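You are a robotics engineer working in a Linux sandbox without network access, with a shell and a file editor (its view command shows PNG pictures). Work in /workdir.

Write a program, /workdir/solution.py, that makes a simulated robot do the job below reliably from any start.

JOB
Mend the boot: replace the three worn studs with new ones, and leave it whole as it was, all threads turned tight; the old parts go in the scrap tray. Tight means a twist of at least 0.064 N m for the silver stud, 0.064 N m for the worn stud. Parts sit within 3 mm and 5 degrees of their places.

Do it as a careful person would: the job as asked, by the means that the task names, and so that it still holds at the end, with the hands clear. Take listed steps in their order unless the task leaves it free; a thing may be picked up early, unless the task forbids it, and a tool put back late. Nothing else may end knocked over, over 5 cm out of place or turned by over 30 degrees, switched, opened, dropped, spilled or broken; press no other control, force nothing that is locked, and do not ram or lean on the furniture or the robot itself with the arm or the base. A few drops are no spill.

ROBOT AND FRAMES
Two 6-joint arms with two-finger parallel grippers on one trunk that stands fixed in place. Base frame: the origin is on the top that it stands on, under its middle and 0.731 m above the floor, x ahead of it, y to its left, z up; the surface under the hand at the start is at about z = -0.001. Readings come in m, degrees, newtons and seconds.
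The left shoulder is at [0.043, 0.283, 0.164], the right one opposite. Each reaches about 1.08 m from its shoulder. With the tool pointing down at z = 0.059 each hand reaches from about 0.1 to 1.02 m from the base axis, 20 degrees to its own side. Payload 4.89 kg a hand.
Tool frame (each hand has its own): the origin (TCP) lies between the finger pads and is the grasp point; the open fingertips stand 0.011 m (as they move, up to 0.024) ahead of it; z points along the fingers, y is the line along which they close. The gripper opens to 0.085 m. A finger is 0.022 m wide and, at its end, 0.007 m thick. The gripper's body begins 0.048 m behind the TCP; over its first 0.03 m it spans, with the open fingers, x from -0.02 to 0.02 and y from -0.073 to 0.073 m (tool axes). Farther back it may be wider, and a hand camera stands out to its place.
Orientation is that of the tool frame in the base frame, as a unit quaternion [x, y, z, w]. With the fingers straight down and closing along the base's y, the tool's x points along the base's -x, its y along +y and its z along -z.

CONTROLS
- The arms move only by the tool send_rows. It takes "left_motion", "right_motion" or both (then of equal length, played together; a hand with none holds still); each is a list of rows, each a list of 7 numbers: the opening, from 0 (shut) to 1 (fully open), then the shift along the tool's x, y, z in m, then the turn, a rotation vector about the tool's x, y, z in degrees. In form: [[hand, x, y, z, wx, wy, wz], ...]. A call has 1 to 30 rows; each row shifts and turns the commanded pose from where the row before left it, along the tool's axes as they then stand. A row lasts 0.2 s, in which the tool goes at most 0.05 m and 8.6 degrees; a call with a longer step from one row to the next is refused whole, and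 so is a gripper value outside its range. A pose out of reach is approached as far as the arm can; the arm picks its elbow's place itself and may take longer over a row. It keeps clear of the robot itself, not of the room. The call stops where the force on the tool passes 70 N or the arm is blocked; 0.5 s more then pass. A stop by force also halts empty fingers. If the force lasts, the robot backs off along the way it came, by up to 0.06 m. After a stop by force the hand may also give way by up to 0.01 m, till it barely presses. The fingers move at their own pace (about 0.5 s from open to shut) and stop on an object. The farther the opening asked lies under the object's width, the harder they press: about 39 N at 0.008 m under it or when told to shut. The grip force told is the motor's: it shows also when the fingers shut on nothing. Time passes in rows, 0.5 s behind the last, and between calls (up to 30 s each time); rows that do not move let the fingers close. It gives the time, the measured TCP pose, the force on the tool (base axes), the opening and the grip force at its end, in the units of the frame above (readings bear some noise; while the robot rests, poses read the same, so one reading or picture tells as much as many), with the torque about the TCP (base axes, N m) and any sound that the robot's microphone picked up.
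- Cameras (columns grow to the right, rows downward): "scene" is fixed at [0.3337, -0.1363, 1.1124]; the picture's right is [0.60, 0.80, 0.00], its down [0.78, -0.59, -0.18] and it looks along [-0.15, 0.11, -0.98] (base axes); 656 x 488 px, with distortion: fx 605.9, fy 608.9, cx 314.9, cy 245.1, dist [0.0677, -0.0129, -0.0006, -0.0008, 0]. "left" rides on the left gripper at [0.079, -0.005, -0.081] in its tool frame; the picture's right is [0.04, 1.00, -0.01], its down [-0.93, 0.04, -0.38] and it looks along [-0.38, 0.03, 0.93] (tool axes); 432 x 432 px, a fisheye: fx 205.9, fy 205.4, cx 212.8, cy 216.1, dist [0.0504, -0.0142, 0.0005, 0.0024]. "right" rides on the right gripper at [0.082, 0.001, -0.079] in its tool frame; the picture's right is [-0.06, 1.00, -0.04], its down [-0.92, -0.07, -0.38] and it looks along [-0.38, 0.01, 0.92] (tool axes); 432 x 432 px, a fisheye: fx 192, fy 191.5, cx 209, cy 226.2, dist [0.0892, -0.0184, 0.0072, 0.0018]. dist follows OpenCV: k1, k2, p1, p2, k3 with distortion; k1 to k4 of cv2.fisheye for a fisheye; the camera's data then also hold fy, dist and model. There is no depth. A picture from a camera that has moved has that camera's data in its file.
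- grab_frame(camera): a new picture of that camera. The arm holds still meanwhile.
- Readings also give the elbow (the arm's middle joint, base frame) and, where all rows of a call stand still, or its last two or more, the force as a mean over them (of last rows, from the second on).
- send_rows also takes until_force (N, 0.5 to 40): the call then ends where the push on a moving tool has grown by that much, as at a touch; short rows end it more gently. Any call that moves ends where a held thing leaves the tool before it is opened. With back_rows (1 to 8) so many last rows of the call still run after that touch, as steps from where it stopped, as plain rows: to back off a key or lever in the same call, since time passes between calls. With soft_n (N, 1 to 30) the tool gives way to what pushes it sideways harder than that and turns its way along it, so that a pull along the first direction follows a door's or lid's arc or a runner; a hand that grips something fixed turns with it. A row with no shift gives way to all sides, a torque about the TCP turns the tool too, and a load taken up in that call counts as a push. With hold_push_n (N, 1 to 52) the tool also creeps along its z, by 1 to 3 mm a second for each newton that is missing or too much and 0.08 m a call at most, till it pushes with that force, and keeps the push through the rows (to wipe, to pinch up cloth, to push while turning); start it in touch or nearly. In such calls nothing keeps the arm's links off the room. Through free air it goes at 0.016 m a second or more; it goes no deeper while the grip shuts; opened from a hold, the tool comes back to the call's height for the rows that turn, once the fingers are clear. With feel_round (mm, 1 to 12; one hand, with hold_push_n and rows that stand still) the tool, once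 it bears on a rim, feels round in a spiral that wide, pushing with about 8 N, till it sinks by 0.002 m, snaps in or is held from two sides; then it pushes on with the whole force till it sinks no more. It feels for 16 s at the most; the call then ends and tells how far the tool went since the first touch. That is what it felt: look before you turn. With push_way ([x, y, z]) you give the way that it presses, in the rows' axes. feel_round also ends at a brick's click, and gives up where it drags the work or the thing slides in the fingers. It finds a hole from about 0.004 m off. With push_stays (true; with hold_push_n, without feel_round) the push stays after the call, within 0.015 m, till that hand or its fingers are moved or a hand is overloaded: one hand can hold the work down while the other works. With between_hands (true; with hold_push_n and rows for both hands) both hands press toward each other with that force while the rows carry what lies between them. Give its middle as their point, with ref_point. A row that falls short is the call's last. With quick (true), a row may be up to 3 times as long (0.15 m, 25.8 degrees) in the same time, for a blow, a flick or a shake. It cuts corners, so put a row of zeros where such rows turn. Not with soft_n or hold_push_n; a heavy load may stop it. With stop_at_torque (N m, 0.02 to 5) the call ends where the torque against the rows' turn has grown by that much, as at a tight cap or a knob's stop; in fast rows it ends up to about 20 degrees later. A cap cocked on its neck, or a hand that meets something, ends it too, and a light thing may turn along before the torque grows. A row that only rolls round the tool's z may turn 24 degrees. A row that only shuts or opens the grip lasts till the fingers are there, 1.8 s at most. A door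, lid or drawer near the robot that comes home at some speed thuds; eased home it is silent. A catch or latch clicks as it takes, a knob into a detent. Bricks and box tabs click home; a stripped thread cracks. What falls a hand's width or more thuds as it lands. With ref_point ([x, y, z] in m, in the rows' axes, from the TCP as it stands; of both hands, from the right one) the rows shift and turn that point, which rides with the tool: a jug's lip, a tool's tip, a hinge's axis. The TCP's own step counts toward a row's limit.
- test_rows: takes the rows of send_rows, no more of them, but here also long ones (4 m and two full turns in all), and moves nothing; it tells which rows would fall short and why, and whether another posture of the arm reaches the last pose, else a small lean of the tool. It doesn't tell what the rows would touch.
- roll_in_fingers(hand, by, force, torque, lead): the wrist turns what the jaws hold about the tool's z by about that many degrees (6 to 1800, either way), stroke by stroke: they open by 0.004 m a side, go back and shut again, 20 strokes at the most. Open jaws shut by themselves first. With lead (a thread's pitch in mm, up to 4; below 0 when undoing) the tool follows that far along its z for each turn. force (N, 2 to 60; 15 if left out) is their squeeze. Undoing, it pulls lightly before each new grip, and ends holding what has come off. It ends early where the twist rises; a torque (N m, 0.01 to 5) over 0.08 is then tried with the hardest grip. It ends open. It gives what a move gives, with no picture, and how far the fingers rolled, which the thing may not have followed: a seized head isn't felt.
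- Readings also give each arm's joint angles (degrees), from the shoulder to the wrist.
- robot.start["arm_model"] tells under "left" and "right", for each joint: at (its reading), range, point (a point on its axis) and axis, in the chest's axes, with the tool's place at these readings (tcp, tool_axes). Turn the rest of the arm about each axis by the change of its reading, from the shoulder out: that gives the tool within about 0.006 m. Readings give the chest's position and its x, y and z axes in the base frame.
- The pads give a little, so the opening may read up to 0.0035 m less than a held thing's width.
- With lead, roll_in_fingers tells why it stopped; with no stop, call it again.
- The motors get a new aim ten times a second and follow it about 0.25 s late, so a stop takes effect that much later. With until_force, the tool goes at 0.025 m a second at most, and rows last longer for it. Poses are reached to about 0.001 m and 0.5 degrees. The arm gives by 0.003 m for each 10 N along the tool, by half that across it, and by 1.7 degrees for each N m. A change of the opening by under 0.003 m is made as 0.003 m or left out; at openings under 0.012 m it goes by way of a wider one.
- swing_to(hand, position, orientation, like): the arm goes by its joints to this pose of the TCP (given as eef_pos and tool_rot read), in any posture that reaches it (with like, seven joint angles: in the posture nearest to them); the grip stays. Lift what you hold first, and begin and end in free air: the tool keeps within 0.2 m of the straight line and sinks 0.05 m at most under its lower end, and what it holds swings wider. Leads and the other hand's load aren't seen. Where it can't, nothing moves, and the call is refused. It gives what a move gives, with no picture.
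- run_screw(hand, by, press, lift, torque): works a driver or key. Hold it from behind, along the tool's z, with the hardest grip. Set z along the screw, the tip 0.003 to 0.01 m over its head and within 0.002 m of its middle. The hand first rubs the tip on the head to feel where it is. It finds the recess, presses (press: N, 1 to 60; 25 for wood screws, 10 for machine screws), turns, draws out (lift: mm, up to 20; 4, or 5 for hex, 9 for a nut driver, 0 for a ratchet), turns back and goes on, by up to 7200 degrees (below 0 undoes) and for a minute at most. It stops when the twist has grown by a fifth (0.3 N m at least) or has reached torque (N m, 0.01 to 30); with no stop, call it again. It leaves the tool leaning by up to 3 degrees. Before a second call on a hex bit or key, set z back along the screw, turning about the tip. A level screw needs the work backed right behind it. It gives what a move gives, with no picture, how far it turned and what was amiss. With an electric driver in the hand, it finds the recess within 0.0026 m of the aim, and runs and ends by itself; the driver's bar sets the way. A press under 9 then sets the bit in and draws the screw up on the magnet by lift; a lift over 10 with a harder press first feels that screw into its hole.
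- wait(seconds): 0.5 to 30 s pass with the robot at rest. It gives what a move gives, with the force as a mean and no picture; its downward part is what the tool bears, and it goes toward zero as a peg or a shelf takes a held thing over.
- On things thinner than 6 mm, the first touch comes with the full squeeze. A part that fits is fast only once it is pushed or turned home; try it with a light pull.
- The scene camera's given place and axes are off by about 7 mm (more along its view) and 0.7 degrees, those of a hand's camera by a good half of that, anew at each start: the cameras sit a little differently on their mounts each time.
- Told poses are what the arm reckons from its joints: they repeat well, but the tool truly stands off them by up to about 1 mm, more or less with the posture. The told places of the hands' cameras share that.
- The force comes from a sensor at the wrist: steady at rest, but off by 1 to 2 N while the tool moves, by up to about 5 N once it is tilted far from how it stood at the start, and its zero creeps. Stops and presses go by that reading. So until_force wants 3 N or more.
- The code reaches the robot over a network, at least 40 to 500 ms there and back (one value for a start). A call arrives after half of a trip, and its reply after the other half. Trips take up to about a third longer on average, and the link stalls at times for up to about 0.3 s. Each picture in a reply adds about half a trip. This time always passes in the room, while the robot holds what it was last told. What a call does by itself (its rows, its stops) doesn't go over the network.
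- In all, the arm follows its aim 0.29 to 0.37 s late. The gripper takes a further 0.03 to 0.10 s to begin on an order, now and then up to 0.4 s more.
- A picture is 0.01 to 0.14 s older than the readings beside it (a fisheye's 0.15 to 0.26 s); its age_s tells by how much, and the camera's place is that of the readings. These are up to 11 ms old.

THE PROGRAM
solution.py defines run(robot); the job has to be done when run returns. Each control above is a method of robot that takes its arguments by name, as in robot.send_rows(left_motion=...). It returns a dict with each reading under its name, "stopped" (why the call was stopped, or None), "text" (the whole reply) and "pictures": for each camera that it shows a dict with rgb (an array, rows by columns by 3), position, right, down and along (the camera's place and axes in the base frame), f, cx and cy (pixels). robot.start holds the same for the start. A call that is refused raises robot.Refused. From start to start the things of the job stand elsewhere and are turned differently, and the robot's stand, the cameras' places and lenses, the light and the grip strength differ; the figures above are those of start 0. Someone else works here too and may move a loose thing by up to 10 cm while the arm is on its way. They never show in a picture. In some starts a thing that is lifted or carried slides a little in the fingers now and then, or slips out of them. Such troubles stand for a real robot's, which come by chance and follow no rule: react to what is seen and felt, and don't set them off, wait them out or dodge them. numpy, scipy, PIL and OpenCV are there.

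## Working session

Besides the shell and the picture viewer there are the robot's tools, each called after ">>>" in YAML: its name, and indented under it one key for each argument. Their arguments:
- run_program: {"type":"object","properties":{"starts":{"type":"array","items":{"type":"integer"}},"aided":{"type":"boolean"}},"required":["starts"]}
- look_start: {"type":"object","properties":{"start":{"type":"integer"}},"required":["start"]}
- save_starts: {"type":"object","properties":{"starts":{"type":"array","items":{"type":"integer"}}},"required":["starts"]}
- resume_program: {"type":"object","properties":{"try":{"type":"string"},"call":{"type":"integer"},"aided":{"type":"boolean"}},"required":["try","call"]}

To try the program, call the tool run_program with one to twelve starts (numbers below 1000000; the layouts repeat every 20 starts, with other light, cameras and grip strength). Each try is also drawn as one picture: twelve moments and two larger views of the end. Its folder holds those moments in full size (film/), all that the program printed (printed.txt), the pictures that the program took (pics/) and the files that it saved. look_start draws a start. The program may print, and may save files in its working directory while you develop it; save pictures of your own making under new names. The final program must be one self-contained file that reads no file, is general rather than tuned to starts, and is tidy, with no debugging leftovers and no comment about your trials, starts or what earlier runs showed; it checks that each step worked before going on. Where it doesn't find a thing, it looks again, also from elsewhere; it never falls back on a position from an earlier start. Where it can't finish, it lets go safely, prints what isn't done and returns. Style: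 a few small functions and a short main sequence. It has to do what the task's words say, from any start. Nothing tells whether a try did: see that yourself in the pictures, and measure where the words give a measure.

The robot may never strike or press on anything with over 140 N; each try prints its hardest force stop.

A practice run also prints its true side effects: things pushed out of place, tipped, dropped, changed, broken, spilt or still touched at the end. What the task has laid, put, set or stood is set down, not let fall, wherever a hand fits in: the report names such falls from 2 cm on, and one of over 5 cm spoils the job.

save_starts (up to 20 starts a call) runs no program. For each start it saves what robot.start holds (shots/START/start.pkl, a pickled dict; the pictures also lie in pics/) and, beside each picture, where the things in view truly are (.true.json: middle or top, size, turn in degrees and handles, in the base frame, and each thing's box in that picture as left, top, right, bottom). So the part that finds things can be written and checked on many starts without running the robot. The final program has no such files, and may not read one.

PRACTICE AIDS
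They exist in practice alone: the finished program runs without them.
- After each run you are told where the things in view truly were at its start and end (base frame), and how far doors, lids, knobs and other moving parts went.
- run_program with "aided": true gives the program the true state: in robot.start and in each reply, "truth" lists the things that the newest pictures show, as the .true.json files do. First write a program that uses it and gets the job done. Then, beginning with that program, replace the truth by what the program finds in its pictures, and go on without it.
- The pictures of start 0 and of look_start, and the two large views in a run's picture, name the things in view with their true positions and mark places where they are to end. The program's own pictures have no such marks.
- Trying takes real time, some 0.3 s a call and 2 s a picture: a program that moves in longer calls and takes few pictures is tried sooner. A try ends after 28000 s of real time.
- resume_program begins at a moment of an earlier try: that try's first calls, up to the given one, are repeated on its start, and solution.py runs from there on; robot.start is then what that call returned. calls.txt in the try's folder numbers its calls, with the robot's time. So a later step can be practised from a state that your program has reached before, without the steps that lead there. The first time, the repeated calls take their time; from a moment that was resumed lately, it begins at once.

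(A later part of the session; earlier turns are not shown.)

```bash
        """How many of the studs are not accounted for."""
        return NEW_STUDS + self.seats.count("empty") - len(self.filled) - len(self.loose) - len(self.scrapped)

    def forget(self, point):''')
sub("TIPPED = 21 ","NEW_STUDS = 3\nTIPPED = 21 ")
subfn('go','''
    def go(self, options, least=0.003, sink=0.0):
        """Move to the best of the poses that there is a path to and that it can sink from; returns it, or None."""
        for tool in self.ranked(options, least)[:25]:
            path = self.route(tool)
            if path and self.arm.can_follow(path + [lifted(tool, -sink)]):
                self.arm.follow(path)
                return tool
        return None
''','    ')
sub("if self.can_land(tool, least)], least)","if self.can_land(tool, least)], least, HOVER + 0.003)")
E
cat > src/60_survey.py <<'E'
# ---------------------------------------------------------------- finding things

Stud = collections.namedtuple("Stud", "frame pitch worn")  # a loose stud; a pitch of 90 is one on end
UPRIGHT = [(0, turn(Z, yaw) @ DOWN) for yaw in range(0, 360, 30)]
TOUR = np.array([(0.27, 0.02, 0.42), (0.22, -0.2, 0.32), (0.14, -0.02, 0.3), (0.15, -0.25, 0.22), (0.4, -0.12, 0.3),
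                 (0.4, 0.16, 0.32), (0.16, 0.2, 0.32), (0.36, -0.36, 0.26), (0.55, 0.0, 0.26), (0.55, -0.28, 0.26),
                 (0.5, 0.33, 0.3), (0.03, -0.17, 0.26), (0.3, 0.38, 0.3), (0.03, 0.15, 0.26)])


def look(arm, bench):
    """Take a picture, and note the places of the tray and the block where it shows them whole."""
    picture = arm.look()
    tray, whole = find_box(picture, bench.height, TRAY_SIZE)
    if whole:
        bench.tray = tray
    block, whole = find_box(picture, bench.height, BLOCK_SIZE)
    if whole:
        flipped = bench.block is not None and block[:3, 0] @ bench.block[:3, 0] < 0
        bench.block = block @ spun(Z, 180 * flipped)
    return picture


def try_view(arm, bench, point, distance, attitudes=UPRIGHT):
    """Look at a point from about that far above it, or from as near to that as there is room; None if there is none."""
    planner, options, camera = Planner(arm, bench, arm.width), [], arm.camera
    for farther, aside in itertools.product((0, 0.03, 0.07, 0.12, 0.17), grid(0, 0.2, 0.2).reshape(-1, 3)):
        eye = point + (distance + farther) * (Z + aside)
        if planner.obstacles.distance(np.linspace(point, eye, 20)[4:]).min() > 0.008:
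            for cost, axes in attitudes:
                tool = pose(eye - axes @ camera.mount[:3, 3], axes)
                if camera.shows(camera.pixels(within(tool, point)), 25):
                    options.append((cost + 15 * farther + 4 * np.linalg.norm(aside), tool))
    return None if planner.go(options, 0.008) is None else look(arm, bench)


def view(arm, bench, point, distance, attitudes=UPRIGHT):
    picture = try_view(arm, bench, point, distance, attitudes)
    need(picture, "the camera has no clear way")
    return picture


def tour(arm, bench, stops=TOUR):
    """Pictures of the table, from one place after another."""
    return filter(None, (try_view(arm, bench, stop * (1 - Z), stop[2]) for stop in stops))


def survey(arm, bench):
    """Look over the table until the boot, the block and the tray are found."""
    for picture in tour(arm, bench):
        if bench.boot is None:
            bench.boot = find_boot(picture, bench.height)
        if all(thing is not None for thing in (bench.boot, bench.block, bench.tray)):
            picture = view(arm, bench, np.array([0.42, -0.1, 0]), 0.36, [(0, turn(Z, -90) @ DOWN)])
            wall = find_wall(picture, bench.height)
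            bench.wall = bench.wall if wall is None else wall
            return
    raise Setback("the boot, the stud block or the tray was not found")


def spot_worn(picture, seat, reach):
    """The middle of a worn stud's hexagon near a seat, or None."""
    middle, depth = find_spot(picture, np.exp(picture.light - picture.warm), seat + MIDDLE * Z, 0.008, reach)
    return middle if depth > 0.2 and is_brown(picture, middle) else None


def sight_worn(arm, bench):
    """(picture, seat, pixel) of the worn studs, seen from all round."""
    picture = view(arm, bench, apply(bench.boot, SEAT_HEIGHT * Z), 0.26)
    worn = [i for i in range(len(SEATS)) if spot_worn(picture, bench.seat(i), 0.016) is not None]
    need(len(worn) == NEW_STUDS, "the three worn studs were not seen")
    sightings = []
    for k, yaw in enumerate(range(-210, 90, 40)):
        lean, distance = (28, 0, -28, 0)[k % 4], (0.13, 0.24, 0.13, 0.135)[k % 4]
        attitudes = [(abs(by) / 30 + 3 * less, turn(Z, yaw + by) @ DOWN @ turn(X, lean * (1 - less)))
                     for by in (-20, 0, 20) for less in (0, 0.5, 1)]
        picture = try_view(arm, bench, bench.seat(worn[k * len(worn) // 8]), distance, attitudes)
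        for i in worn:
            if picture and picture.shows(bench.seat(i), 25) and picture.slant(bench.seat(i)) < 0.7:
                middle = spot_worn(picture, bench.seat(i), 0.02)
                if middle is not None:
                    sightings.append((picture, i, picture.pixels(middle)))
    need(len(sightings) >= 8, "the worn studs were not seen from enough sides")
    return sightings


def adjust(arm, bench, sightings, height_known):
    """Fit the camera's seat on the hand and the boot's exact place to the sightings."""
    mount, boot = arm.camera.mount, bench.boot

    def misfit(v):
        arm.camera.mount = mount @ pose(v[:3], Rotation.from_rotvec(v[3:6]).as_matrix())
        bench.boot = boot @ pose(v[6:9], Rotation.from_rotvec(v[9] * Z).as_matrix())
        errors = [p.pixels(bench.seat(i) + MIDDLE * Z) - pixel for p, i, pixel in sightings]
        return np.concatenate([*errors, 50 * v[:3], 30 * v[3:6], [2e4 * height_known * (bench.boot[2, 3] - bench.height)]])

    errors = misfit(optimize.least_squares(misfit, np.zeros(10), x_scale=0.001, loss="soft_l1", f_scale=0.5).x)
    print('cal', len(sightings), np.std(errors).round(2), 'height', bench.boot[2, 3])  # DEBUG
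    need(np.median(np.abs(errors)) < 1, "the views of the boot do not agree")
    bench.height = bench.boot[2, 3]


def calibrate(arm, bench):
    """Find how the camera truly sits, from views of the worn studs and a touch on the table."""
    sightings = sight_worn(arm, bench)
    adjust(arm, bench, sightings, False)
    height = touch_table(arm, bench, bench.boot[:3, 3] + 0.15 * X, 0)
    arm.rise()
    need(abs(height) < 0.005, "the table is not where it was seen")
    bench.height += height
    adjust(arm, bench, sightings, True)


def knobs(picture, bench):
    """The points of a picture where an unknown stud may lie, the clearest first."""
    obstacles = bench.obstacles()
    found = [(score, point) for ground in bench.grounds() if ground < picture.eye[2] - 0.1
             for score, point in find_knobs(picture, ground) if bench.ground(point) == ground
             and obstacles.distance(np.linspace(point + 0.003 * Z, picture.eye, 60)).min() > 0.003]
    return [point for _, point in sorted(found, key=lambda pair: -pair[0])]


def examine(arm, bench, point):
    """The loose stud near a point, seen from straight above; or None."""
    for _ in range(3):
        picture = try_view(arm, bench, point, 0.13)
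        bench.forget(point)
        if picture is None:
            return None
        score, frame, pitch = max(find_lying(picture, point, 0.014), (*find_upright(picture, point + 0.008 * Z, 0.01), 90),
                                  key=lambda fit: fit[0])
        point = frame[:3, 3]
        point[2] = bench.ground(point) + FLATS / 2
        print('  examine', point, round(heading(frame[:3, 0])), pitch, round(score, 2), round(picture.slant(point), 2))  # DEBUG
        if score < 0.3 or picture.slant(point) < 0.08:
            break
    bench.forget(point)
    if score < 0.4 or bench.obstacles().distance(point[None])[0] < 0.002:
        return None
    stud = Stud(frame, pitch, is_brown(picture, point))
    (bench.scrapped if stud.worn and bench.in_tray(point) else bench.loose).append(point)
    return stud


def search(arm, bench, near):
    """Look over the table, beginning near a point, until all studs are accounted for."""
    refuted, pictures = [], tour(arm, bench, sorted(TOUR, key=lambda stop: gap(stop, near)))
    while bench.missing() > 0:
        picture = next(pictures, None)
        need(picture, "a stud was not found")
        for point in knobs(picture, bench)[:3]:
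            known = refuted + bench.loose + bench.scrapped
            if bench.missing() > 0 and all(gap(point, other) > 0.015 for other in known) and not examine(arm, bench, point):
                refuted.append(point)


def view_box(arm, bench, frame, size):
    """A picture of the tray or the block from straight above; it is followed if it has been moved."""
    distance = 0.18
    for _ in range(5):
        picture = view(arm, bench, frame[:3, 3], distance)
        found, whole = find_box(picture, bench.height, size)
        if whole and distance < 0.25 and gap(found[:3, 3], frame[:3, 3]) < 0.02:
            return picture
        frame, distance = frame if found is None else found, 0.22 if whole else 0.36
    raise Setback("the tray or the stud block was not found again")


def inspect_block(arm, bench):
    """Note the block's exact place and which of its holes are filled."""
    picture = view_box(arm, bench, bench.block, BLOCK_SIZE)
    depths = [find_spot(picture, picture.warm, bench.hole(i) + MIDDLE * Z, 0.008, 0.005)[1] for i in range(len(BLOCK_HOLES))]
    print('  block', np.round(depths, 2), [round(find_upright(picture, bench.hole(i) + HEX_HEIGHT * Z, 0.004)[0], 2) for i in range(3)])  # DEBUG
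    bench.filled = {i for i, depth in enumerate(depths) if depth > 0.25}


def inspect_tray(arm, bench):
    """Note the tray's exact place and the worn studs in it."""
    view_box(arm, bench, bench.tray, TRAY_SIZE)


def inspect_seat(arm, bench, index):
    """Note what a seat of the boot holds; returns its exact frame, x to a corner of the stud on it."""
    seat = bench.seat(index)
    picture = view(arm, bench, seat, 0.15)
    score, frame = find_upright(picture, seat + HEX_HEIGHT * Z, 0.004)
    hole, depth = find_spot(picture, np.exp(picture.light), seat, 0.0028, 0.004)
    print('  seat', index, round(score, 2), frame[:3, 3] - seat, round(heading(frame[:3, 0]) - heading(bench.boot[:3, 0])) % 60, hole - seat, round(depth, 2), is_brown(picture, frame[:3, 3]))  # DEBUG
    if bench.seats[index] == "empty":
        return pose(hole)
    if is_brown(picture, frame[:3, 3]):
        bench.seats[index] = "worn"
    elif bench.seats[index] != "tight":
        bench.seats[index] = "fitted"
    return lifted(frame, -HEX_HEIGHT)


def take_stock(arm, bench, near):
    """Look afresh where everything is; loose studs are first looked for near a point."""
    for index in range(len(SEATS)):
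        inspect_seat(arm, bench, index)
    inspect_tray(arm, bench)
    inspect_block(arm, bench)
    for point in list(bench.loose):
        examine(arm, bench, point)
    search(arm, bench, near)


E
cat > src/70_handle.py <<'E'
# ---------------------------------------------------------------- handling loose studs

def side_grip(stud, tilt, ahead):
    """The tool across a lying stud, leaning towards the frame's x, with the pads' lowest corner
    on the ground and that far ahead of the frame's origin."""
    axes = turn(Y, tilt) @ turn(Z, 180) @ DOWN
    corner = axes @ [np.copysign(PAD_WIDTH / 2, tilt), 0, FINGERTIP]
    return stud @ pose([ahead, 0, -FLATS / 2] - corner, axes)


def carrying_grips(stud):
    """(cost, pose, opening) of grips by which a loose stud can be carried, best by its sides."""
    grips = []
    for yaw, tilt in itertools.product(range(0, 360, 15), (-45, -30, -15, 0, 15, 30)):
        across = STUD_OUTLINE @ turn(Z, yaw)[:2, 1]
        frame = stud.frame @ spun(Z, yaw) @ pose((across.max() + across.min()) / 2 * Y)
        lean = abs(tilt - (stud.pitch == TIPPED) * 15 * np.cos(np.radians(yaw)))
        for aside in (0,) if tilt else (0, -0.006, 0.006, -0.009, 0.009):
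            cost = lean / 40 + bool(yaw % 180) / 2 + bool(yaw % 90) + 1e4 * aside ** 2
            ahead = np.copysign(PAD_WIDTH / 2 * (1 - abs(tilt) / 45), tilt) + aside
            grips.append((1 + cost, side_grip(frame, tilt, ahead), LOOSE if np.ptp(across) < 0.02 else WIDE))
    return grips


def at_hole(bench, index, hold):
    """Tool poses that have a held stud upright, its thread's end at the mouth of a hole in the block."""
    return [pose(bench.hole(index) + (HEX_HEIGHT / 2 + THREAD_LENGTH) * Z, turn(Z, yaw) @ turn(Y, -90)) @ hold
            for yaw in range(0, 360, 10)]


def standing_holds(arm, bench):
    """(cost, the tool in the stud's frame) of the grips that can stand a lying stud in a free hole.

    They take the hexagon at a slant and leave half of the thread free.
    """
    holds, planner = [], Planner(arm, bench, LOOSE)
    for cost, tilt in ((0, 20), (0.1, 25), (0.3, 30), (0.3, 60)):
        ahead = PAD_WIDTH * np.cos(np.radians(tilt)) - (HEX_HEIGHT + THREAD_LENGTH) / 2
        hold = side_grip(pose(), tilt, ahead) @ spun(Z, 180 * (tilt > 45))
        if any(planner.can_land(tool, 0.005) for i in bench.free_holes() for tool in at_hole(bench, i, hold)):
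            holds.append((cost, hold))
    return holds


def open_spots(bench, near):
    """Points of the table with nothing close by, the nearest to a point first."""
    spots = grid(np.array([0.28, -0.06, bench.height]), 0.3, 0.03).reshape(-1, 3)
    spots = spots[(bench.obstacles().distance(spots + 0.05 * Z) > 0.049) & (spots[:, 0] > 0.08)]
    return sorted(spots, key=lambda spot: gap(spot, near))


def touch_table(arm, bench, near, tilt):
    """Bring the hand, leaning by that much, down on an open part of the table; returns the height of the touch."""
    tools = [(gap(spot, near) * 5, side_grip(pose(spot + FLATS / 2 * Z, turn(Z, yaw)), -tilt, 0))
             for spot in open_spots(bench, near)[:40:4] for yaw in range(0, 360, 45)]
    tool = Planner(arm, bench, WIDE).hover(tools, 0.006)
    need(tool is not None, "there is no free place on the table")
    height = arm.lower(tool, 0.008)
    need(height is not None, "the table was not felt")
    return height


def withdraw(arm):
    """Let go and lift the hand clear."""
    arm.send(arm.jaws(LOOSE if arm.width < 0.02 else WIDE))
    arm.send(arm.rest(1))
    arm.rise()


def pick_loose(arm, bench, stud, grips):
    """Pick up a loose stud by the best of some grips; returns that grip's cost and the tool in the stud's frame."""
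    planners = {opening: Planner(arm, bench, opening, stud.frame[:3, 3]) for opening in (LOOSE, WIDE)}
    grips = [grip for grip in grips if planners[grip[2]].can_land(grip[1])]
    for cost, grip, opening in sorted(grips, key=lambda grip: grip[0] + 0.9 * (not planners[grip[2]].can_land(grip[1], 0.004))):
        arm.jaws(opening)
        if planners[opening].hover([(0, grip)]) is not None:
            break
    else:
        raise Setback("a stud lies where the fingers do not fit")
    height = arm.lower(grip, 0.005)
    print('  pick', np.degrees(np.arccos(-grip[2, 2])).round(), 'yaw', round(heading(stud.frame[:3, :3].T @ grip[:3, 1]) - 90), 'cost', round(cost, 2), 'touch', height and round(height, 4))  # DEBUG
    need(height is not None and height < 0.004, "the fingers did not come down beside the stud")
    arm.send([row for step in np.arange(HOLD, opening - 0.003, 0.004)[::-1] for row in arm.jaws(step)] + arm.rest())
    print('  width', arm.width)  # DEBUG
    need(arm.holding, "the stud was missed")
    rise = (CORNERS - FLATS) / 2 * (arm.width < 0.0165 or stud.pitch > 0)  # it may roll on to a corner in the grip
    bench.forget(stud.frame[:3, 3])
    arm.rise()
    need(arm.holding, "the stud slipped away")
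    return cost, np.linalg.inv(lifted(stud.frame, rise) @ spun(Y, stud.pitch)) @ grip


def lay_out(arm, bench, hold):
    """Lay the held stud flat on the open table, so that it can be taken at a slant."""
    planner, holds, places = Planner(arm, bench, WIDE), standing_holds(arm, bench), []
    for spot in open_spots(bench, arm.tool[:3, 3]):
        for stud in (pose(spot + FLATS / 2 * Z, turn(Z, yaw)) for yaw in range(0, 360, 30)):
            costs = [cost for cost, next_hold in holds
                     if all(planner.can_land(stud @ spun(Z, slack) @ next_hold, 0.012) for slack in (-12, 12))]
            if costs and planner.can_land(stud @ hold, 0.012):
                places.append((min(costs), stud @ hold))
        if len(places) > 12:
            break
    place = planner.hover(places)
    need(place is not None, "there is no free place on the table")
    need(arm.lower(place, 0.005) is not None, "the table was not felt")
    bench.loose.append((place @ np.linalg.inv(hold))[:3, 3])
    withdraw(arm)


def stand_in_block(arm, bench, hold):
    """Stand the held stud in a free hole of the block, feeling for the hole by light touches."""
    tools = [(0, tool) for i in bench.free_holes() for tool in at_hole(bench, i, hold)]
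    tool = Planner(arm, bench, LOOSE).hover(tools, 0.004)
    need(tool is not None, "no hole of the block can be reached")
    thread = apply(tool @ np.linalg.inv(hold), -(HEX_HEIGHT / 2 + THREAD_LENGTH) * X)
    picture = arm.look()
    hole, depth = find_spot(picture, picture.light, thread, 0.0028, 0.0035)
    R = turn(Z, heading(tool[:3, 2])); print('  hole', (hole - thread) @ R, round(depth, 2), 'tilt', np.degrees(np.arccos(-tool[2, 2])).round(), arm.width)  # DEBUG
    need(depth > 0.2, "the hole in the block was not seen")
    for k in range(24):
        mouth = pose(hole - thread + 0.0005 * k ** 0.5 * turn(Z, 137.5 * k) @ X) @ tool
        height = arm.lower(mouth, 0.006)
        print('  hop', k, ((arm.tool - pose(hole - thread) @ tool)[:3, 3] @ R * 1000).round(1))  # DEBUG
        need(height is not None, "the block was not felt")
        if height < -0.0015:
            bench.filled.add(min(bench.free_holes(), key=lambda i: gap(bench.hole(i), hole)))
            return withdraw(arm)
        arm.follow([lifted(arm.aim, 0.0045)])
    raise Setback("the stud did not find the hole in the block")


def discard(arm, bench):
    """Set the held stud down on a free part of the scrap tray's floor."""
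    inspect_tray(arm, bench)
    spots = [apply(bench.tray, [x, y, TRAY_FLOOR]) for x in np.linspace(-0.04, 0.04, 5) for y in (-0.018, 0, 0.018)]
    place = Planner(arm, bench, WIDE).hover([(0, pose(spot + FINGERTIP * Z, axes)) for spot in spots for _, axes in UPRIGHT])
    need(place is not None, "the tray cannot be reached")
    height = arm.lower(place, 0.003)
    print('  tray', height)  # DEBUG
    need(height is not None, "the tray's floor was not felt")
    bench.scrapped.append(apply(place, (FINGERTIP - FLATS / 2) * Z))
    withdraw(arm)


def clear_away(arm, bench):
    """Take a loose stud: a worn one to the tray, a new one to the block or to where it can be stood up from."""
    stud = examine(arm, bench, bench.loose[-1])
    need(stud, "a stud is no longer where it lay")
    grips = carrying_grips(stud)
    if not stud.worn and not stud.pitch:
        grips += [(cost, stud.frame @ hold, LOOSE) for cost, hold in standing_holds(arm, bench)]
    cost, hold = pick_loose(arm, bench, stud, grips)
    if stud.worn:
        discard(arm, bench)
    elif cost < 1:
        stand_in_block(arm, bench, hold)
    else:
        need(stud.pitch < 90, "a stud stood on end")
        lay_out(arm, bench, hold)


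E
cat > src/80_screw.py <<'E'
# ---------------------------------------------------------------- screwing

def over_upright(arm, bench, foot, roll, step):
    """Hover over a frame, turned by a multiple of a step so that the wrist is near an angle; returns the grip there."""
    tools = [foot @ pose(GRIP_HEIGHT * Z, turn(Z, yaw) @ DOWN) for yaw in range(0, 360, step)]
    planner = Planner(arm, bench, LOOSE, foot[:3, 3])
    grip = planner.hover([(abs(arm.linkage.roll(tool) - roll) / 30, tool) for tool in tools], 0.001)
    need(grip is not None, "a stud's place cannot be reached")
    return grip


def take_upright(arm, bench, foot, roll):
    """Grip an upright stud by two flats, with the wrist as near to an angle as its hexagon allows."""
    arm.jaws(LOOSE)
    need(arm.lower(over_upright(arm, bench, foot, roll, 60)) is None, "the fingers did not come down beside the stud")
    arm.send(arm.jaws(FIRM) + arm.rest())
    need(arm.holding, "the stud was missed")


def screw(arm, angle, pace=23.5, **options):
    """Turn the held stud along its thread; returns why that was stopped, or None."""
    return arm.send(arm.twist(angle, angle / 360 * PITCH, pace), **options)


def regrip(arm, roll, height):
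    """Let go of a mounted stud and take it again at a height, with the wrist near an angle."""
    arm.send(arm.jaws(LOOSE))
    back = arm.twist(60 * int((roll - arm.roll) / 60), np.clip(arm.aim[2, 3] - height, -0.001, 0.001))
    stop = arm.send(back + arm.rest() + arm.jaws(FIRM) + arm.rest())
    need(not stop and arm.holding, "the stud was lost between two strokes")


def threaded(arm):
    """Whether the held stud resists a light pull."""
    arm.send([arm.row(-PULL * Z)] + arm.rest(3))
    fast = arm.force[2] < arm.unloaded - 3
    print('  pull', round(arm.force[2] - arm.unloaded, 1))  # DEBUG
    if fast:
        arm.send([arm.row(PULL * Z)])
    return fast


def unscrew(arm, bench, index):
    """Turn a worn stud out and put it in the scrap tray."""
    seat = inspect_seat(arm, bench, index)
    need(bench.seats[index] == "worn", "the worn stud was not seen on its seat")
    take_upright(arm, bench, seat, ROLL_LIMIT)
    for _ in range(12):
        need(not screw(arm, -ROLL_LIMIT - arm.roll), "the worn stud would not turn")
        if not threaded(arm):
            arm.rise()
            need(arm.holding, "the worn stud slipped away")
            bench.seats[index] = "empty"
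            return discard(arm, bench)
        regrip(arm, ROLL_LIMIT, arm.aim[2, 3])
    raise Setback("the worn stud would not come out")


def start_thread(arm):
    """Press the held stud lightly into the mouth of its hole and turn it until the thread has taken."""
    z = arm.tool[2, 3]  # DEBUG
    arm.send(arm.rest(5), hold_push_n=4)
    print('  pushed', round(arm.tool[2, 3] - z, 4))  # DEBUG
    arm.send(arm.twist(ROLL_LIMIT - arm.roll), hold_push_n=4)
    print('  turned', round(arm.tool[2, 3] - z, 4))  # DEBUG
    need(threaded(arm), "the thread did not take")


def turn_home(arm, seat, free_turns):
    """Screw the held stud in, briskly for some turns, then slowly until it is tight, and let go."""
    for _ in range(16):
        if arm.roll > ROLL_LIMIT - 60:
            regrip(arm, -ROLL_LIMIT, seat[2, 3] + GRIP_HEIGHT + max(free_turns + 1, 0.5) * PITCH)
        angle = ROLL_LIMIT - arm.roll
        free_turns -= angle / 360
        if screw(arm, angle, 23.5 if free_turns > 0 else 11, stop_at_torque=0.06):
            print('  stop', arm.twisting, round(free_turns, 2), arm.roll)  # DEBUG
            screw(arm, min(40, ROLL_LIMIT + 5 - arm.roll), 2, stop_at_torque=0.1)
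            print('  twist', arm.twisting, arm.roll)  # DEBUG
            if arm.twisting > 0.14:
                return withdraw(arm)
    raise Setback("a stud would not come tight")


def fit_new(arm, bench, index):
    """Take a new stud out of the block and screw it into an empty seat."""
    seat = inspect_seat(arm, bench, index)
    need(bench.seats[index] == "empty" and bench.filled, "the seat is not empty, or no new stud is at hand")
    hole = min(bench.filled)
    picture = view(arm, bench, bench.hole(hole), 0.15)
    score, stud = find_upright(picture, bench.hole(hole) + HEX_HEIGHT * Z, 0.005)
    print('  new', stud[:3, 3] - bench.hole(hole), round(score, 2))  # DEBUG
    need(score > 0.3, "the new stud was not seen in the block")
    take_upright(arm, bench, lifted(stud, -HEX_HEIGHT), -ROLL_LIMIT)
    arm.rise()
    bench.filled.remove(hole)
    height = arm.lower(over_upright(arm, bench, lifted(seat, THREAD_LENGTH), -ROLL_LIMIT, 10), 0.004)
    print('  mouth', height)  # DEBUG
    need(height is not None, "the seat was not felt")
    start_thread(arm)
    turn_home(arm, seat, 4.3)
    bench.seats[index] = "tight"


def tighten(arm, bench, index):
    """Make sure that a stud which is already in the boot is tight."""
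    seat = inspect_seat(arm, bench, index)
    need(bench.seats[index] == "fitted", "the stud was not seen on its seat")
    take_upright(arm, bench, seat, -ROLL_LIMIT)
    if not threaded(arm):
        start_thread(arm)
    turn_home(arm, seat, 0)
    bench.seats[index] = "tight"


E
cat > src/90_main.py <<'E'
# ---------------------------------------------------------------- the job

def work(arm, bench):
    """Do the next thing that is left to do; returns whether there was any."""
    if bench.loose:
        clear_away(arm, bench)
        return True
    for state, action in (("empty", fit_new), ("worn", unscrew), ("fitted", tighten)):
        if state in bench.seats:
            action(arm, bench, bench.seats.index(state))
            return True
    return False


def free_hand(arm, bench):
    """After a setback: let go of a stud that is fast, lay down one that is not, and lift the hand."""
    if arm.holding and not (arm.tool[2, 3] > SOLE_HEIGHT and threaded(arm)):
        arm.rise()
        touch_table(arm, bench, arm.tool[:3, 3], 30)
    withdraw(arm)


def run(robot):
    arm, spare = Arm(robot, "left"), Arm(robot, "right")
    arm.jaws(LOOSE)
    arm.follow([pose([0.4, max(arm.tool[1, 3], 0.1), 0.33], DOWN)])
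    stow(spare)
    bench = Bench(spare)
    survey(arm, bench)
    calibrate(arm, bench)
    print('boot err')  # DEBUG
    near = bench.block[:3, 3]
    for _ in range(4):
        try:
            take_stock(arm, bench, near)
            while work(arm, bench):
                print('STATE', bench.seats, bench.filled, len(bench.loose))  # DEBUG
            take_stock(arm, bench, near)
            break
        except Setback as setback:
            print("Setback:", setback)
            free_hand(arm, bench)
            near = arm.tool[:3, 3]
    view(arm, bench, TOUR[0] * (1 - Z), TOUR[0][2])
E
python3 - <<'E'
exec(open('dev/ed.py').read())
sub('''def find_box(picture, table, size, wooden):''','''def find_box(picture, table, size):''')
sub("== wooden)","== (size == BLOCK_SIZE))")
sub('''    """A round patch near a point where the image is lower than around it.

    Returns its middle, its depth and, were it a hexagon, the heading of a corner.
    """''','''    """The middle and the depth of a round patch near a point, where the image is lower than around it."""''')
sub('''    sixfold = (weight * np.exp(6j * np.angle((points - middle) @ [1, 1j, 0]))).sum()
    return middle, depth, np.degrees(np.angle(sixfold)) / 6''','''    return middle, depth''')
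sub("WIDE, LOOSE, HOLD = 0.030, 0.024, 0.012  # openings: to approach, between strokes, to hold","WIDE, LOOSE = 0.030, 0.024                # openings that clear a stud lengthways and sideways\nHOLD, FIRM = 0.012, 0.009                 # openings that hold a stud and that turn it")
E
cat > dev/wrap.py <<'E'
_run=run
def run(robot):
    import traceback
    if not isinstance(robot,Logged) and _run.__name__=='run' and WRAP: robot=Logged(robot,True); tofile()
    try: _run(robot)
    except Exception: print(traceback.format_exc())
E
echo "WRAP=True" > dev/e0.py; echo "WRAP=False" >> dev/log.py; sed -i 's#dev/e1.py#dev/e0.py#' build.sh; sed -i "s/('look','view','run'/('look','view','try_view','<genexpr>','work','run'/" dev/log.py; ./build.sh
cat >> dev/lib.py <<'E'
Fake.test_rows=lambda s,**kw:{'text':'every row is in reach'}
E
cat > tmp/f.py <<'E'
exec(open('dev/lib.py').read())
import time
for s in (1,4,12,7):
    a,b,studs=fake(s); b.filled={1}
    for F in studs:
        t=time.time(); st=Stud(F,0,False); grips=carrying_grips(st)+[(c,F@h,LOOSE) for c,h in standing_holds(a,b)]
        P={o:Planner(a,b,o,F[:3,3]) for o in (LOOSE,WIDE)}; G=[g for g in grips if P[g[2]].can_land(g[1])]
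        print(s,len(G),sorted(round(g[0],2) for g in G)[:5],b.ground(F[:3,3]),b.ground(b.hole(0)),b.ground(b.seat(0)),time.time()-t)
E
python3 tmp/f.py
```

```text
1 193 [0, 0.1, 0.3, np.float64(1.0), np.float64(1.0)] -0.008 0.009999999999999998 0.132 0.20514893531799316
1 39 [np.float64(1.5), np.float64(1.5), np.float64(1.86), np.float64(1.86), np.float64(1.88)] -0.008 0.009999999999999998 0.132 0.12596797943115234
4 61 [np.float64(1.0), np.float64(1.36), np.float64(1.36), np.float64(1.38), np.float64(1.5)] -0.006 0.011999999999999999 0.134 0.13585901260375977
4 105 [np.float64(1.0), np.float64(1.36), np.float64(1.38), np.float64(1.75), np.float64(1.75)] -0.006 0.011999999999999999 0.134 0.15337514877319336
12 73 [np.float64(1.36), np.float64(1.36), np.float64(1.81), np.float64(1.81), np.float64(1.86)] -0.006 0.011999999999999999 0.134 0.13554120063781738
12 8 [np.float64(2.31), np.float64(2.31), np.float64(2.86), np.float64(2.86), np.float64(3.31)] -0.006 0.011999999999999999 0.134 0.10709977149963379
7 10 [np.float64(1.81), np.float64(2.5), np.float64(2.86), np.float64(2.86), np.float64(2.86)] -0.007 0.011 0.133 0.10593152046203613
7 170 [np.float64(1.0), np.float64(1.0), np.float64(1.36), np.float64(1.36), np.float64(1.36)] -0.007 0.011 0.133 0.1745131015777588
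```

```bash
cd /workdir && ls && wc -l src/*.py && cat src/00_head.py src/10_geom.py src/20_camera.py
```

```text
build.sh
data
dev
pics
runs
shots
solution.py
src
start0
tmp
   14 src/00_head.py
  174 src/10_geom.py
   57 src/20_camera.py
  154 src/30_see.py
  141 src/40_arm.py
  146 src/50_plan.py
  207 src/60_survey.py
  162 src/70_handle.py
  115 src/80_screw.py
   44 src/90_main.py
 1214 total
"""Replace the three worn studs of an upturned boot.

The right arm is stowed upright and the left arm does the work. Each worn stud is unscrewed and set
in the scrap tray. A new stud that lies on its side is first stood in the stud block, so that it can
be taken from above, screwed in and tightened. Lengths are in metres and angles in degrees.
"""
import collections
import itertools

import cv2
import numpy as np
from scipy import ndimage, optimize
from scipy.spatial.transform import Rotation

# The shapes of the things. A stud's height is counted from the underside of its hexagon.
FLATS, CORNERS, HEX_HEIGHT, STUD_HEIGHT = 0.0153, 0.0177, 0.009, 0.018
MIDDLE = 0.0056                          # the height of a standing stud's outline
NEW_STUDS = 3
TIPPED = 21                              # how far a lying stud may tip on to its cone
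THREAD_RADIUS, THREAD_LENGTH, PITCH = 0.0025, 0.006, 0.0008
STUD_OUTLINE = np.array([[x, s * y] for x, y in ((-10.5, 2.5), (-4.5, 8.85), (4.5, 8.85), (13.5, 4.2))
                         for s in (-1, 1)]) / 1000
BLOCK_SIZE, BLOCK_HOLES = (0.15, 0.05, 0.018), (-0.0475, 0.0, 0.0475)
TRAY_SIZE, TRAY_FLOOR = (0.13, 0.09, 0.022), 0.004
SOLE_HEIGHT, SEAT_HEIGHT = 0.140, 0.147
STAND = (-0.142, -0.06, 0), (0.078, 0.06, 0.013)
SEATS = np.array([[-0.098, -0.0205], [-0.098, 0.0205], [0.0284, -0.0292], [0.0284, 0.0292],
                  [0.088, -0.0258], [0.088, 0.0202]])
SOLE = np.array([[-140, 0], [-131, -24], [-105, -35], [-25, -31], [10, -37], [50, -49], [95, -46], [125, -31],
                 [140, -3], [125, 24], [95, 41], [45, 49], [-30, 38], [-105, 37], [-131, 25]]) / 1000

FINGERTIP = 0.0237                      # ahead of the TCP while the jaws are on a stud
PAD_WIDTH = 0.022
WIDE, LOOSE = 0.030, 0.024                # openings that clear a stud lengthways and sideways
HOLD, FIRM = 0.012, 0.009                 # openings that hold a stud and that turn it
HOVER = 0.025                            # the height from which the hand sinks gently
GRIP_HEIGHT = 0.0255                     # of the TCP over an upright stud's underside
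PULL = 0.0025                            # a light pull, as the arm's give
ROLL_LIMIT = 165
X, Y, Z = np.eye(3)
DOWN = np.diag([-1.0, 1.0, -1.0])


class Setback(Exception):
    """A step did not work out."""


def need(condition, complaint):
    if not condition:
        raise Setback(complaint)


# ---------------------------------------------------------------- geometry

def turn(axis, angle):
    return cv2.Rodrigues(np.radians(angle) * axis)[0]


def pose(position=(0, 0, 0), rotation=np.eye(3)):
    frame = np.eye(4)
    frame[:3, :3], frame[:3, 3] = rotation, position
    return frame


def spun(axis, angle):
    return pose(rotation=turn(axis, angle))


def lifted(frame, height):
    return pose(height * Z) @ frame


def apply(frame, points):
    return np.asarray(points) @ frame[:3, :3].T + frame[:3, 3]


def within(frame, points):
    return (points - frame[:3, 3]) @ frame[:3, :3]


def heading(vector):
    return np.degrees(np.arctan2(vector[1], vector[0]))


def gap(a, b):
    """Level distance between two points."""
    return np.hypot(a[0] - b[0], a[1] - b[1])


def between(a, b, share):
    swing = Rotation.from_matrix(a[:3, :3].T @ b[:3, :3]).as_rotvec()
    return pose(a[:3, 3] + share * (b[:3, 3] - a[:3, 3]),
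                a[:3, :3] @ Rotation.from_rotvec(share * swing).as_matrix())


def beads(a, b, radius, count):
    """Spheres (x, y, z, radius) along a line."""
    return np.column_stack([np.linspace(a, b, count), np.full(count, radius)])


def box(frame, low, high, rounding=0.0):
    low, high = np.array(low, float), np.array(high, float)
    return np.linalg.inv(frame @ pose((low + high) / 2)), (high - low) / 2, rounding


class Obstacles:
    """A set of boxes to keep away from."""

    def __init__(self, boxes):
        self.frames, self.halves, self.roundings = (np.array(part) for part in zip(*boxes))

    def distance(self, points):
        local = points @ self.frames[:, :3, :3].transpose(0, 2, 1) + self.frames[:, None, :3, 3]
        out = np.abs(local) - self.halves[:, None]
        distance = np.linalg.norm(np.maximum(out, 0), axis=2) + np.minimum(out.max(axis=2), 0)
        return (distance - self.roundings[:, None]).min(axis=0)


class Linkage:
    """Kinematics of one arm, in the elbow-up posture that it starts in."""

    def __init__(self, start, side):
        model = start["arm_model"][side]
        point, axis = np.array(model["point"]), np.array(model["axis"])
        flat = point - np.outer(point @ axis[1], axis[1])
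        self.sign = 1 if side == "right" else -1
        self.base = point[0] + start["chest position"]
        self.upper, self.fore = np.linalg.norm(flat[3] - flat[1]), np.linalg.norm(flat[4] - flat[3])
        self.offset = abs((point[5] - point[0]) @ axis[1])
        self.wrist = abs((point[6] - point[5]) @ axis[5])
        self.hand = abs((model["tcp"] - point[5]) @ axis[6])
        self.limits = np.array(model["range"])[[0, 1, 3, 4, 5, 6]] + [2, -2]

    def chain(self, q):
        """The tool's pose, the elbow, the forearm's end and the sideways axis of the arm."""
        plane = turn(Z, self.sign * q[0])
        elbow = self.base + plane @ turn(Y, q[1]) @ Z * self.upper
        end = elbow + plane @ turn(Y, q[1] + q[2]) @ Z * self.fore
        wrist = plane @ turn(Y, q[1] + q[2] - q[3])
        axes = wrist @ turn(X, self.sign * (90 - q[4])) @ DOWN @ turn(Z, self.sign * q[5])
        side = self.sign * plane @ Y
        tcp = end + side * self.offset + wrist @ X * self.wrist + axes @ Z * self.hand
        return pose(tcp, axes), elbow, end, side

    def joints(self, tool):
        """The joint angles for a pose of the tool, or None where it is out of reach."""
        centre = tool[:3, 3] - tool[:3, 2] * self.hand - self.base
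        if np.hypot(*centre[:2]) < 1.2 * self.offset:
            return None
        yaw = heading(centre) - self.sign * np.degrees(np.arcsin(self.offset / np.hypot(*centre[:2])))
        plane = turn(Z, -yaw)
        pitch, lean, roll = Rotation.from_matrix(plane @ tool[:3, :3] @ DOWN).as_euler("YXZ", degrees=True)
        ahead, _, up = plane @ centre - turn(Y, pitch) @ X * self.wrist
        cosine = (ahead ** 2 + up ** 2 - self.upper ** 2 - self.fore ** 2) / (2 * self.upper * self.fore)
        if abs(cosine) > 0.96:
            return None
        bend = np.arccos(cosine)
        shoulder = np.degrees(np.arctan2(ahead, up)
                              - np.arctan2(self.fore * np.sin(bend), self.upper + self.fore * cosine))
        q = np.array([self.sign * yaw, shoulder, np.degrees(bend), shoulder + np.degrees(bend) - pitch,
                      90 - self.sign * lean, -self.sign * roll])
        return q if np.all((q > self.limits[:, 0]) & (q < self.limits[:, 1])) else None

    def roll(self, tool):
        """The wrist's angle in a pose, growing as a stud is screwed in; infinite out of reach."""
        q = self.joints(tool)
        return np.inf if q is None else self.sign * q[5]

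    def spheres(self, q):
        tool, elbow, end, side = self.chain(q)
        knuckle, centre = end + side * self.offset, apply(tool, -Z * self.hand)
        return np.vstack([beads(self.base + side * self.offset, elbow + side * self.offset, 0.08, 6),
                          beads(elbow, elbow, 0.075, 1), beads(elbow, end, 0.05, 8),
                          beads(end - side * 0.02, knuckle, 0.053, 4),
                          beads(knuckle + 0.2 * (knuckle - centre), centre, 0.053, 3)])


def hand_spheres(opening, camera):
    """Spheres that cover the gripper and its camera, in the tool's frame."""
    half = opening / 2
    tips = [[x, s * (half + 0.0035), FINGERTIP - 0.0035, 0.004] for s in (-1, 1) for x in (-0.0075, 0, 0.0075)]
    fingers = [[x, s * (half + 0.007), z, 0.008] for s in (-1, 1) for x in (-0.004, 0.004) for z in (0.008, -0.005)]
    links = [[0, s * y, z, 0.02] for s in (-1, 1) for y, z in ((0.032, -0.03), (0.044, -0.05), (0.054, -0.072))]
    body = [[0, 0, z, 0.044] for z in (-0.09, -0.125, -0.16, -0.2, -0.26)]
    plug = [[-0.052, y, z, 0.009] for y in (-0.015, 0.015) for z in (-0.092, -0.12)]
    return np.array(tips + fingers + links + body + plug + [[*apply(camera, -0.02 * Z), 0.027]])


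# ---------------------------------------------------------------- seeing

class Camera:
    """A hand's fisheye camera; points are in the tool's frame."""

    def __init__(self, data, tool):
        axes = Rotation.from_matrix(np.column_stack([data["right"], data["down"], data["along"]]))
        self.lens, self.mount = data, np.linalg.inv(tool) @ pose(data["position"], axes.as_matrix())

    def pixels(self, points):
        x, y, z = np.moveaxis(within(self.mount, points), -1, 0)
        radius = np.hypot(x, y) + 1e-12
        angle = np.arctan2(radius, z)
        scale = angle * np.polyval([*self.lens["dist"][3::-1], 1], angle ** 2) / radius
        return np.stack([self.lens["f"] * x * scale + self.lens["cx"],
                         self.lens["fy"] * y * scale + self.lens["cy"]], -1)

    def shows(self, pixels, margin=3):
        """Whether pixels lie in the part of the picture that the hand leaves free."""
        u, v = np.moveaxis(pixels, -1, 0)
        fingers = self.pixels([0.016, 0, FINGERTIP])[1]
        return ((np.hypot(u - self.lens["cx"], v - self.lens["cy"]) < 1.1 * self.lens["f"] - margin)
                & (np.minimum(u, v) > margin) & (u < len(self.lens["rgb"][0]) - margin) & (v < fingers - margin))


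class Picture:
    """A hand camera's picture, with its colours taken against the mostly grey scene."""

    def __init__(self, rgb, camera, tool):
        self.camera, self.tool, self.eye = camera, tool, (tool @ camera.mount)[:3, 3]
        logs = np.log(np.asarray(rgb, np.float32) + 8)
        self.free = camera.shows(np.dstack(np.indices(logs.shape[:2])[::-1]))
        logs -= np.median(logs[self.free], axis=0)
        red, green, blue = cv2.split(logs)
        self.light, self.warm, self.yellow = (red + green + blue) / 3, red - blue, green - blue

    def pixels(self, points):
        return self.camera.pixels(within(self.tool, points))

    def shows(self, points, margin=3):
        return self.camera.shows(self.pixels(points), margin)

    def slant(self, point):
        """The tangent of the angle at which a point is seen, from straight above."""
        return gap(self.eye, point) / (self.eye[2] - point[2])

    def at(self, image, points):
        """An image's values at a two-dimensional array of points."""
        return cv2.remap(image, self.pixels(points).astype(np.float32), None, cv2.INTER_LINEAR)


def grid(centre, reach, step):
    """A level square of points."""
    line = np.arange(-round(reach / step), round(reach / step) + 1) * step
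    return centre + line[:, None, None] * X + line[None, :, None] * Y
```

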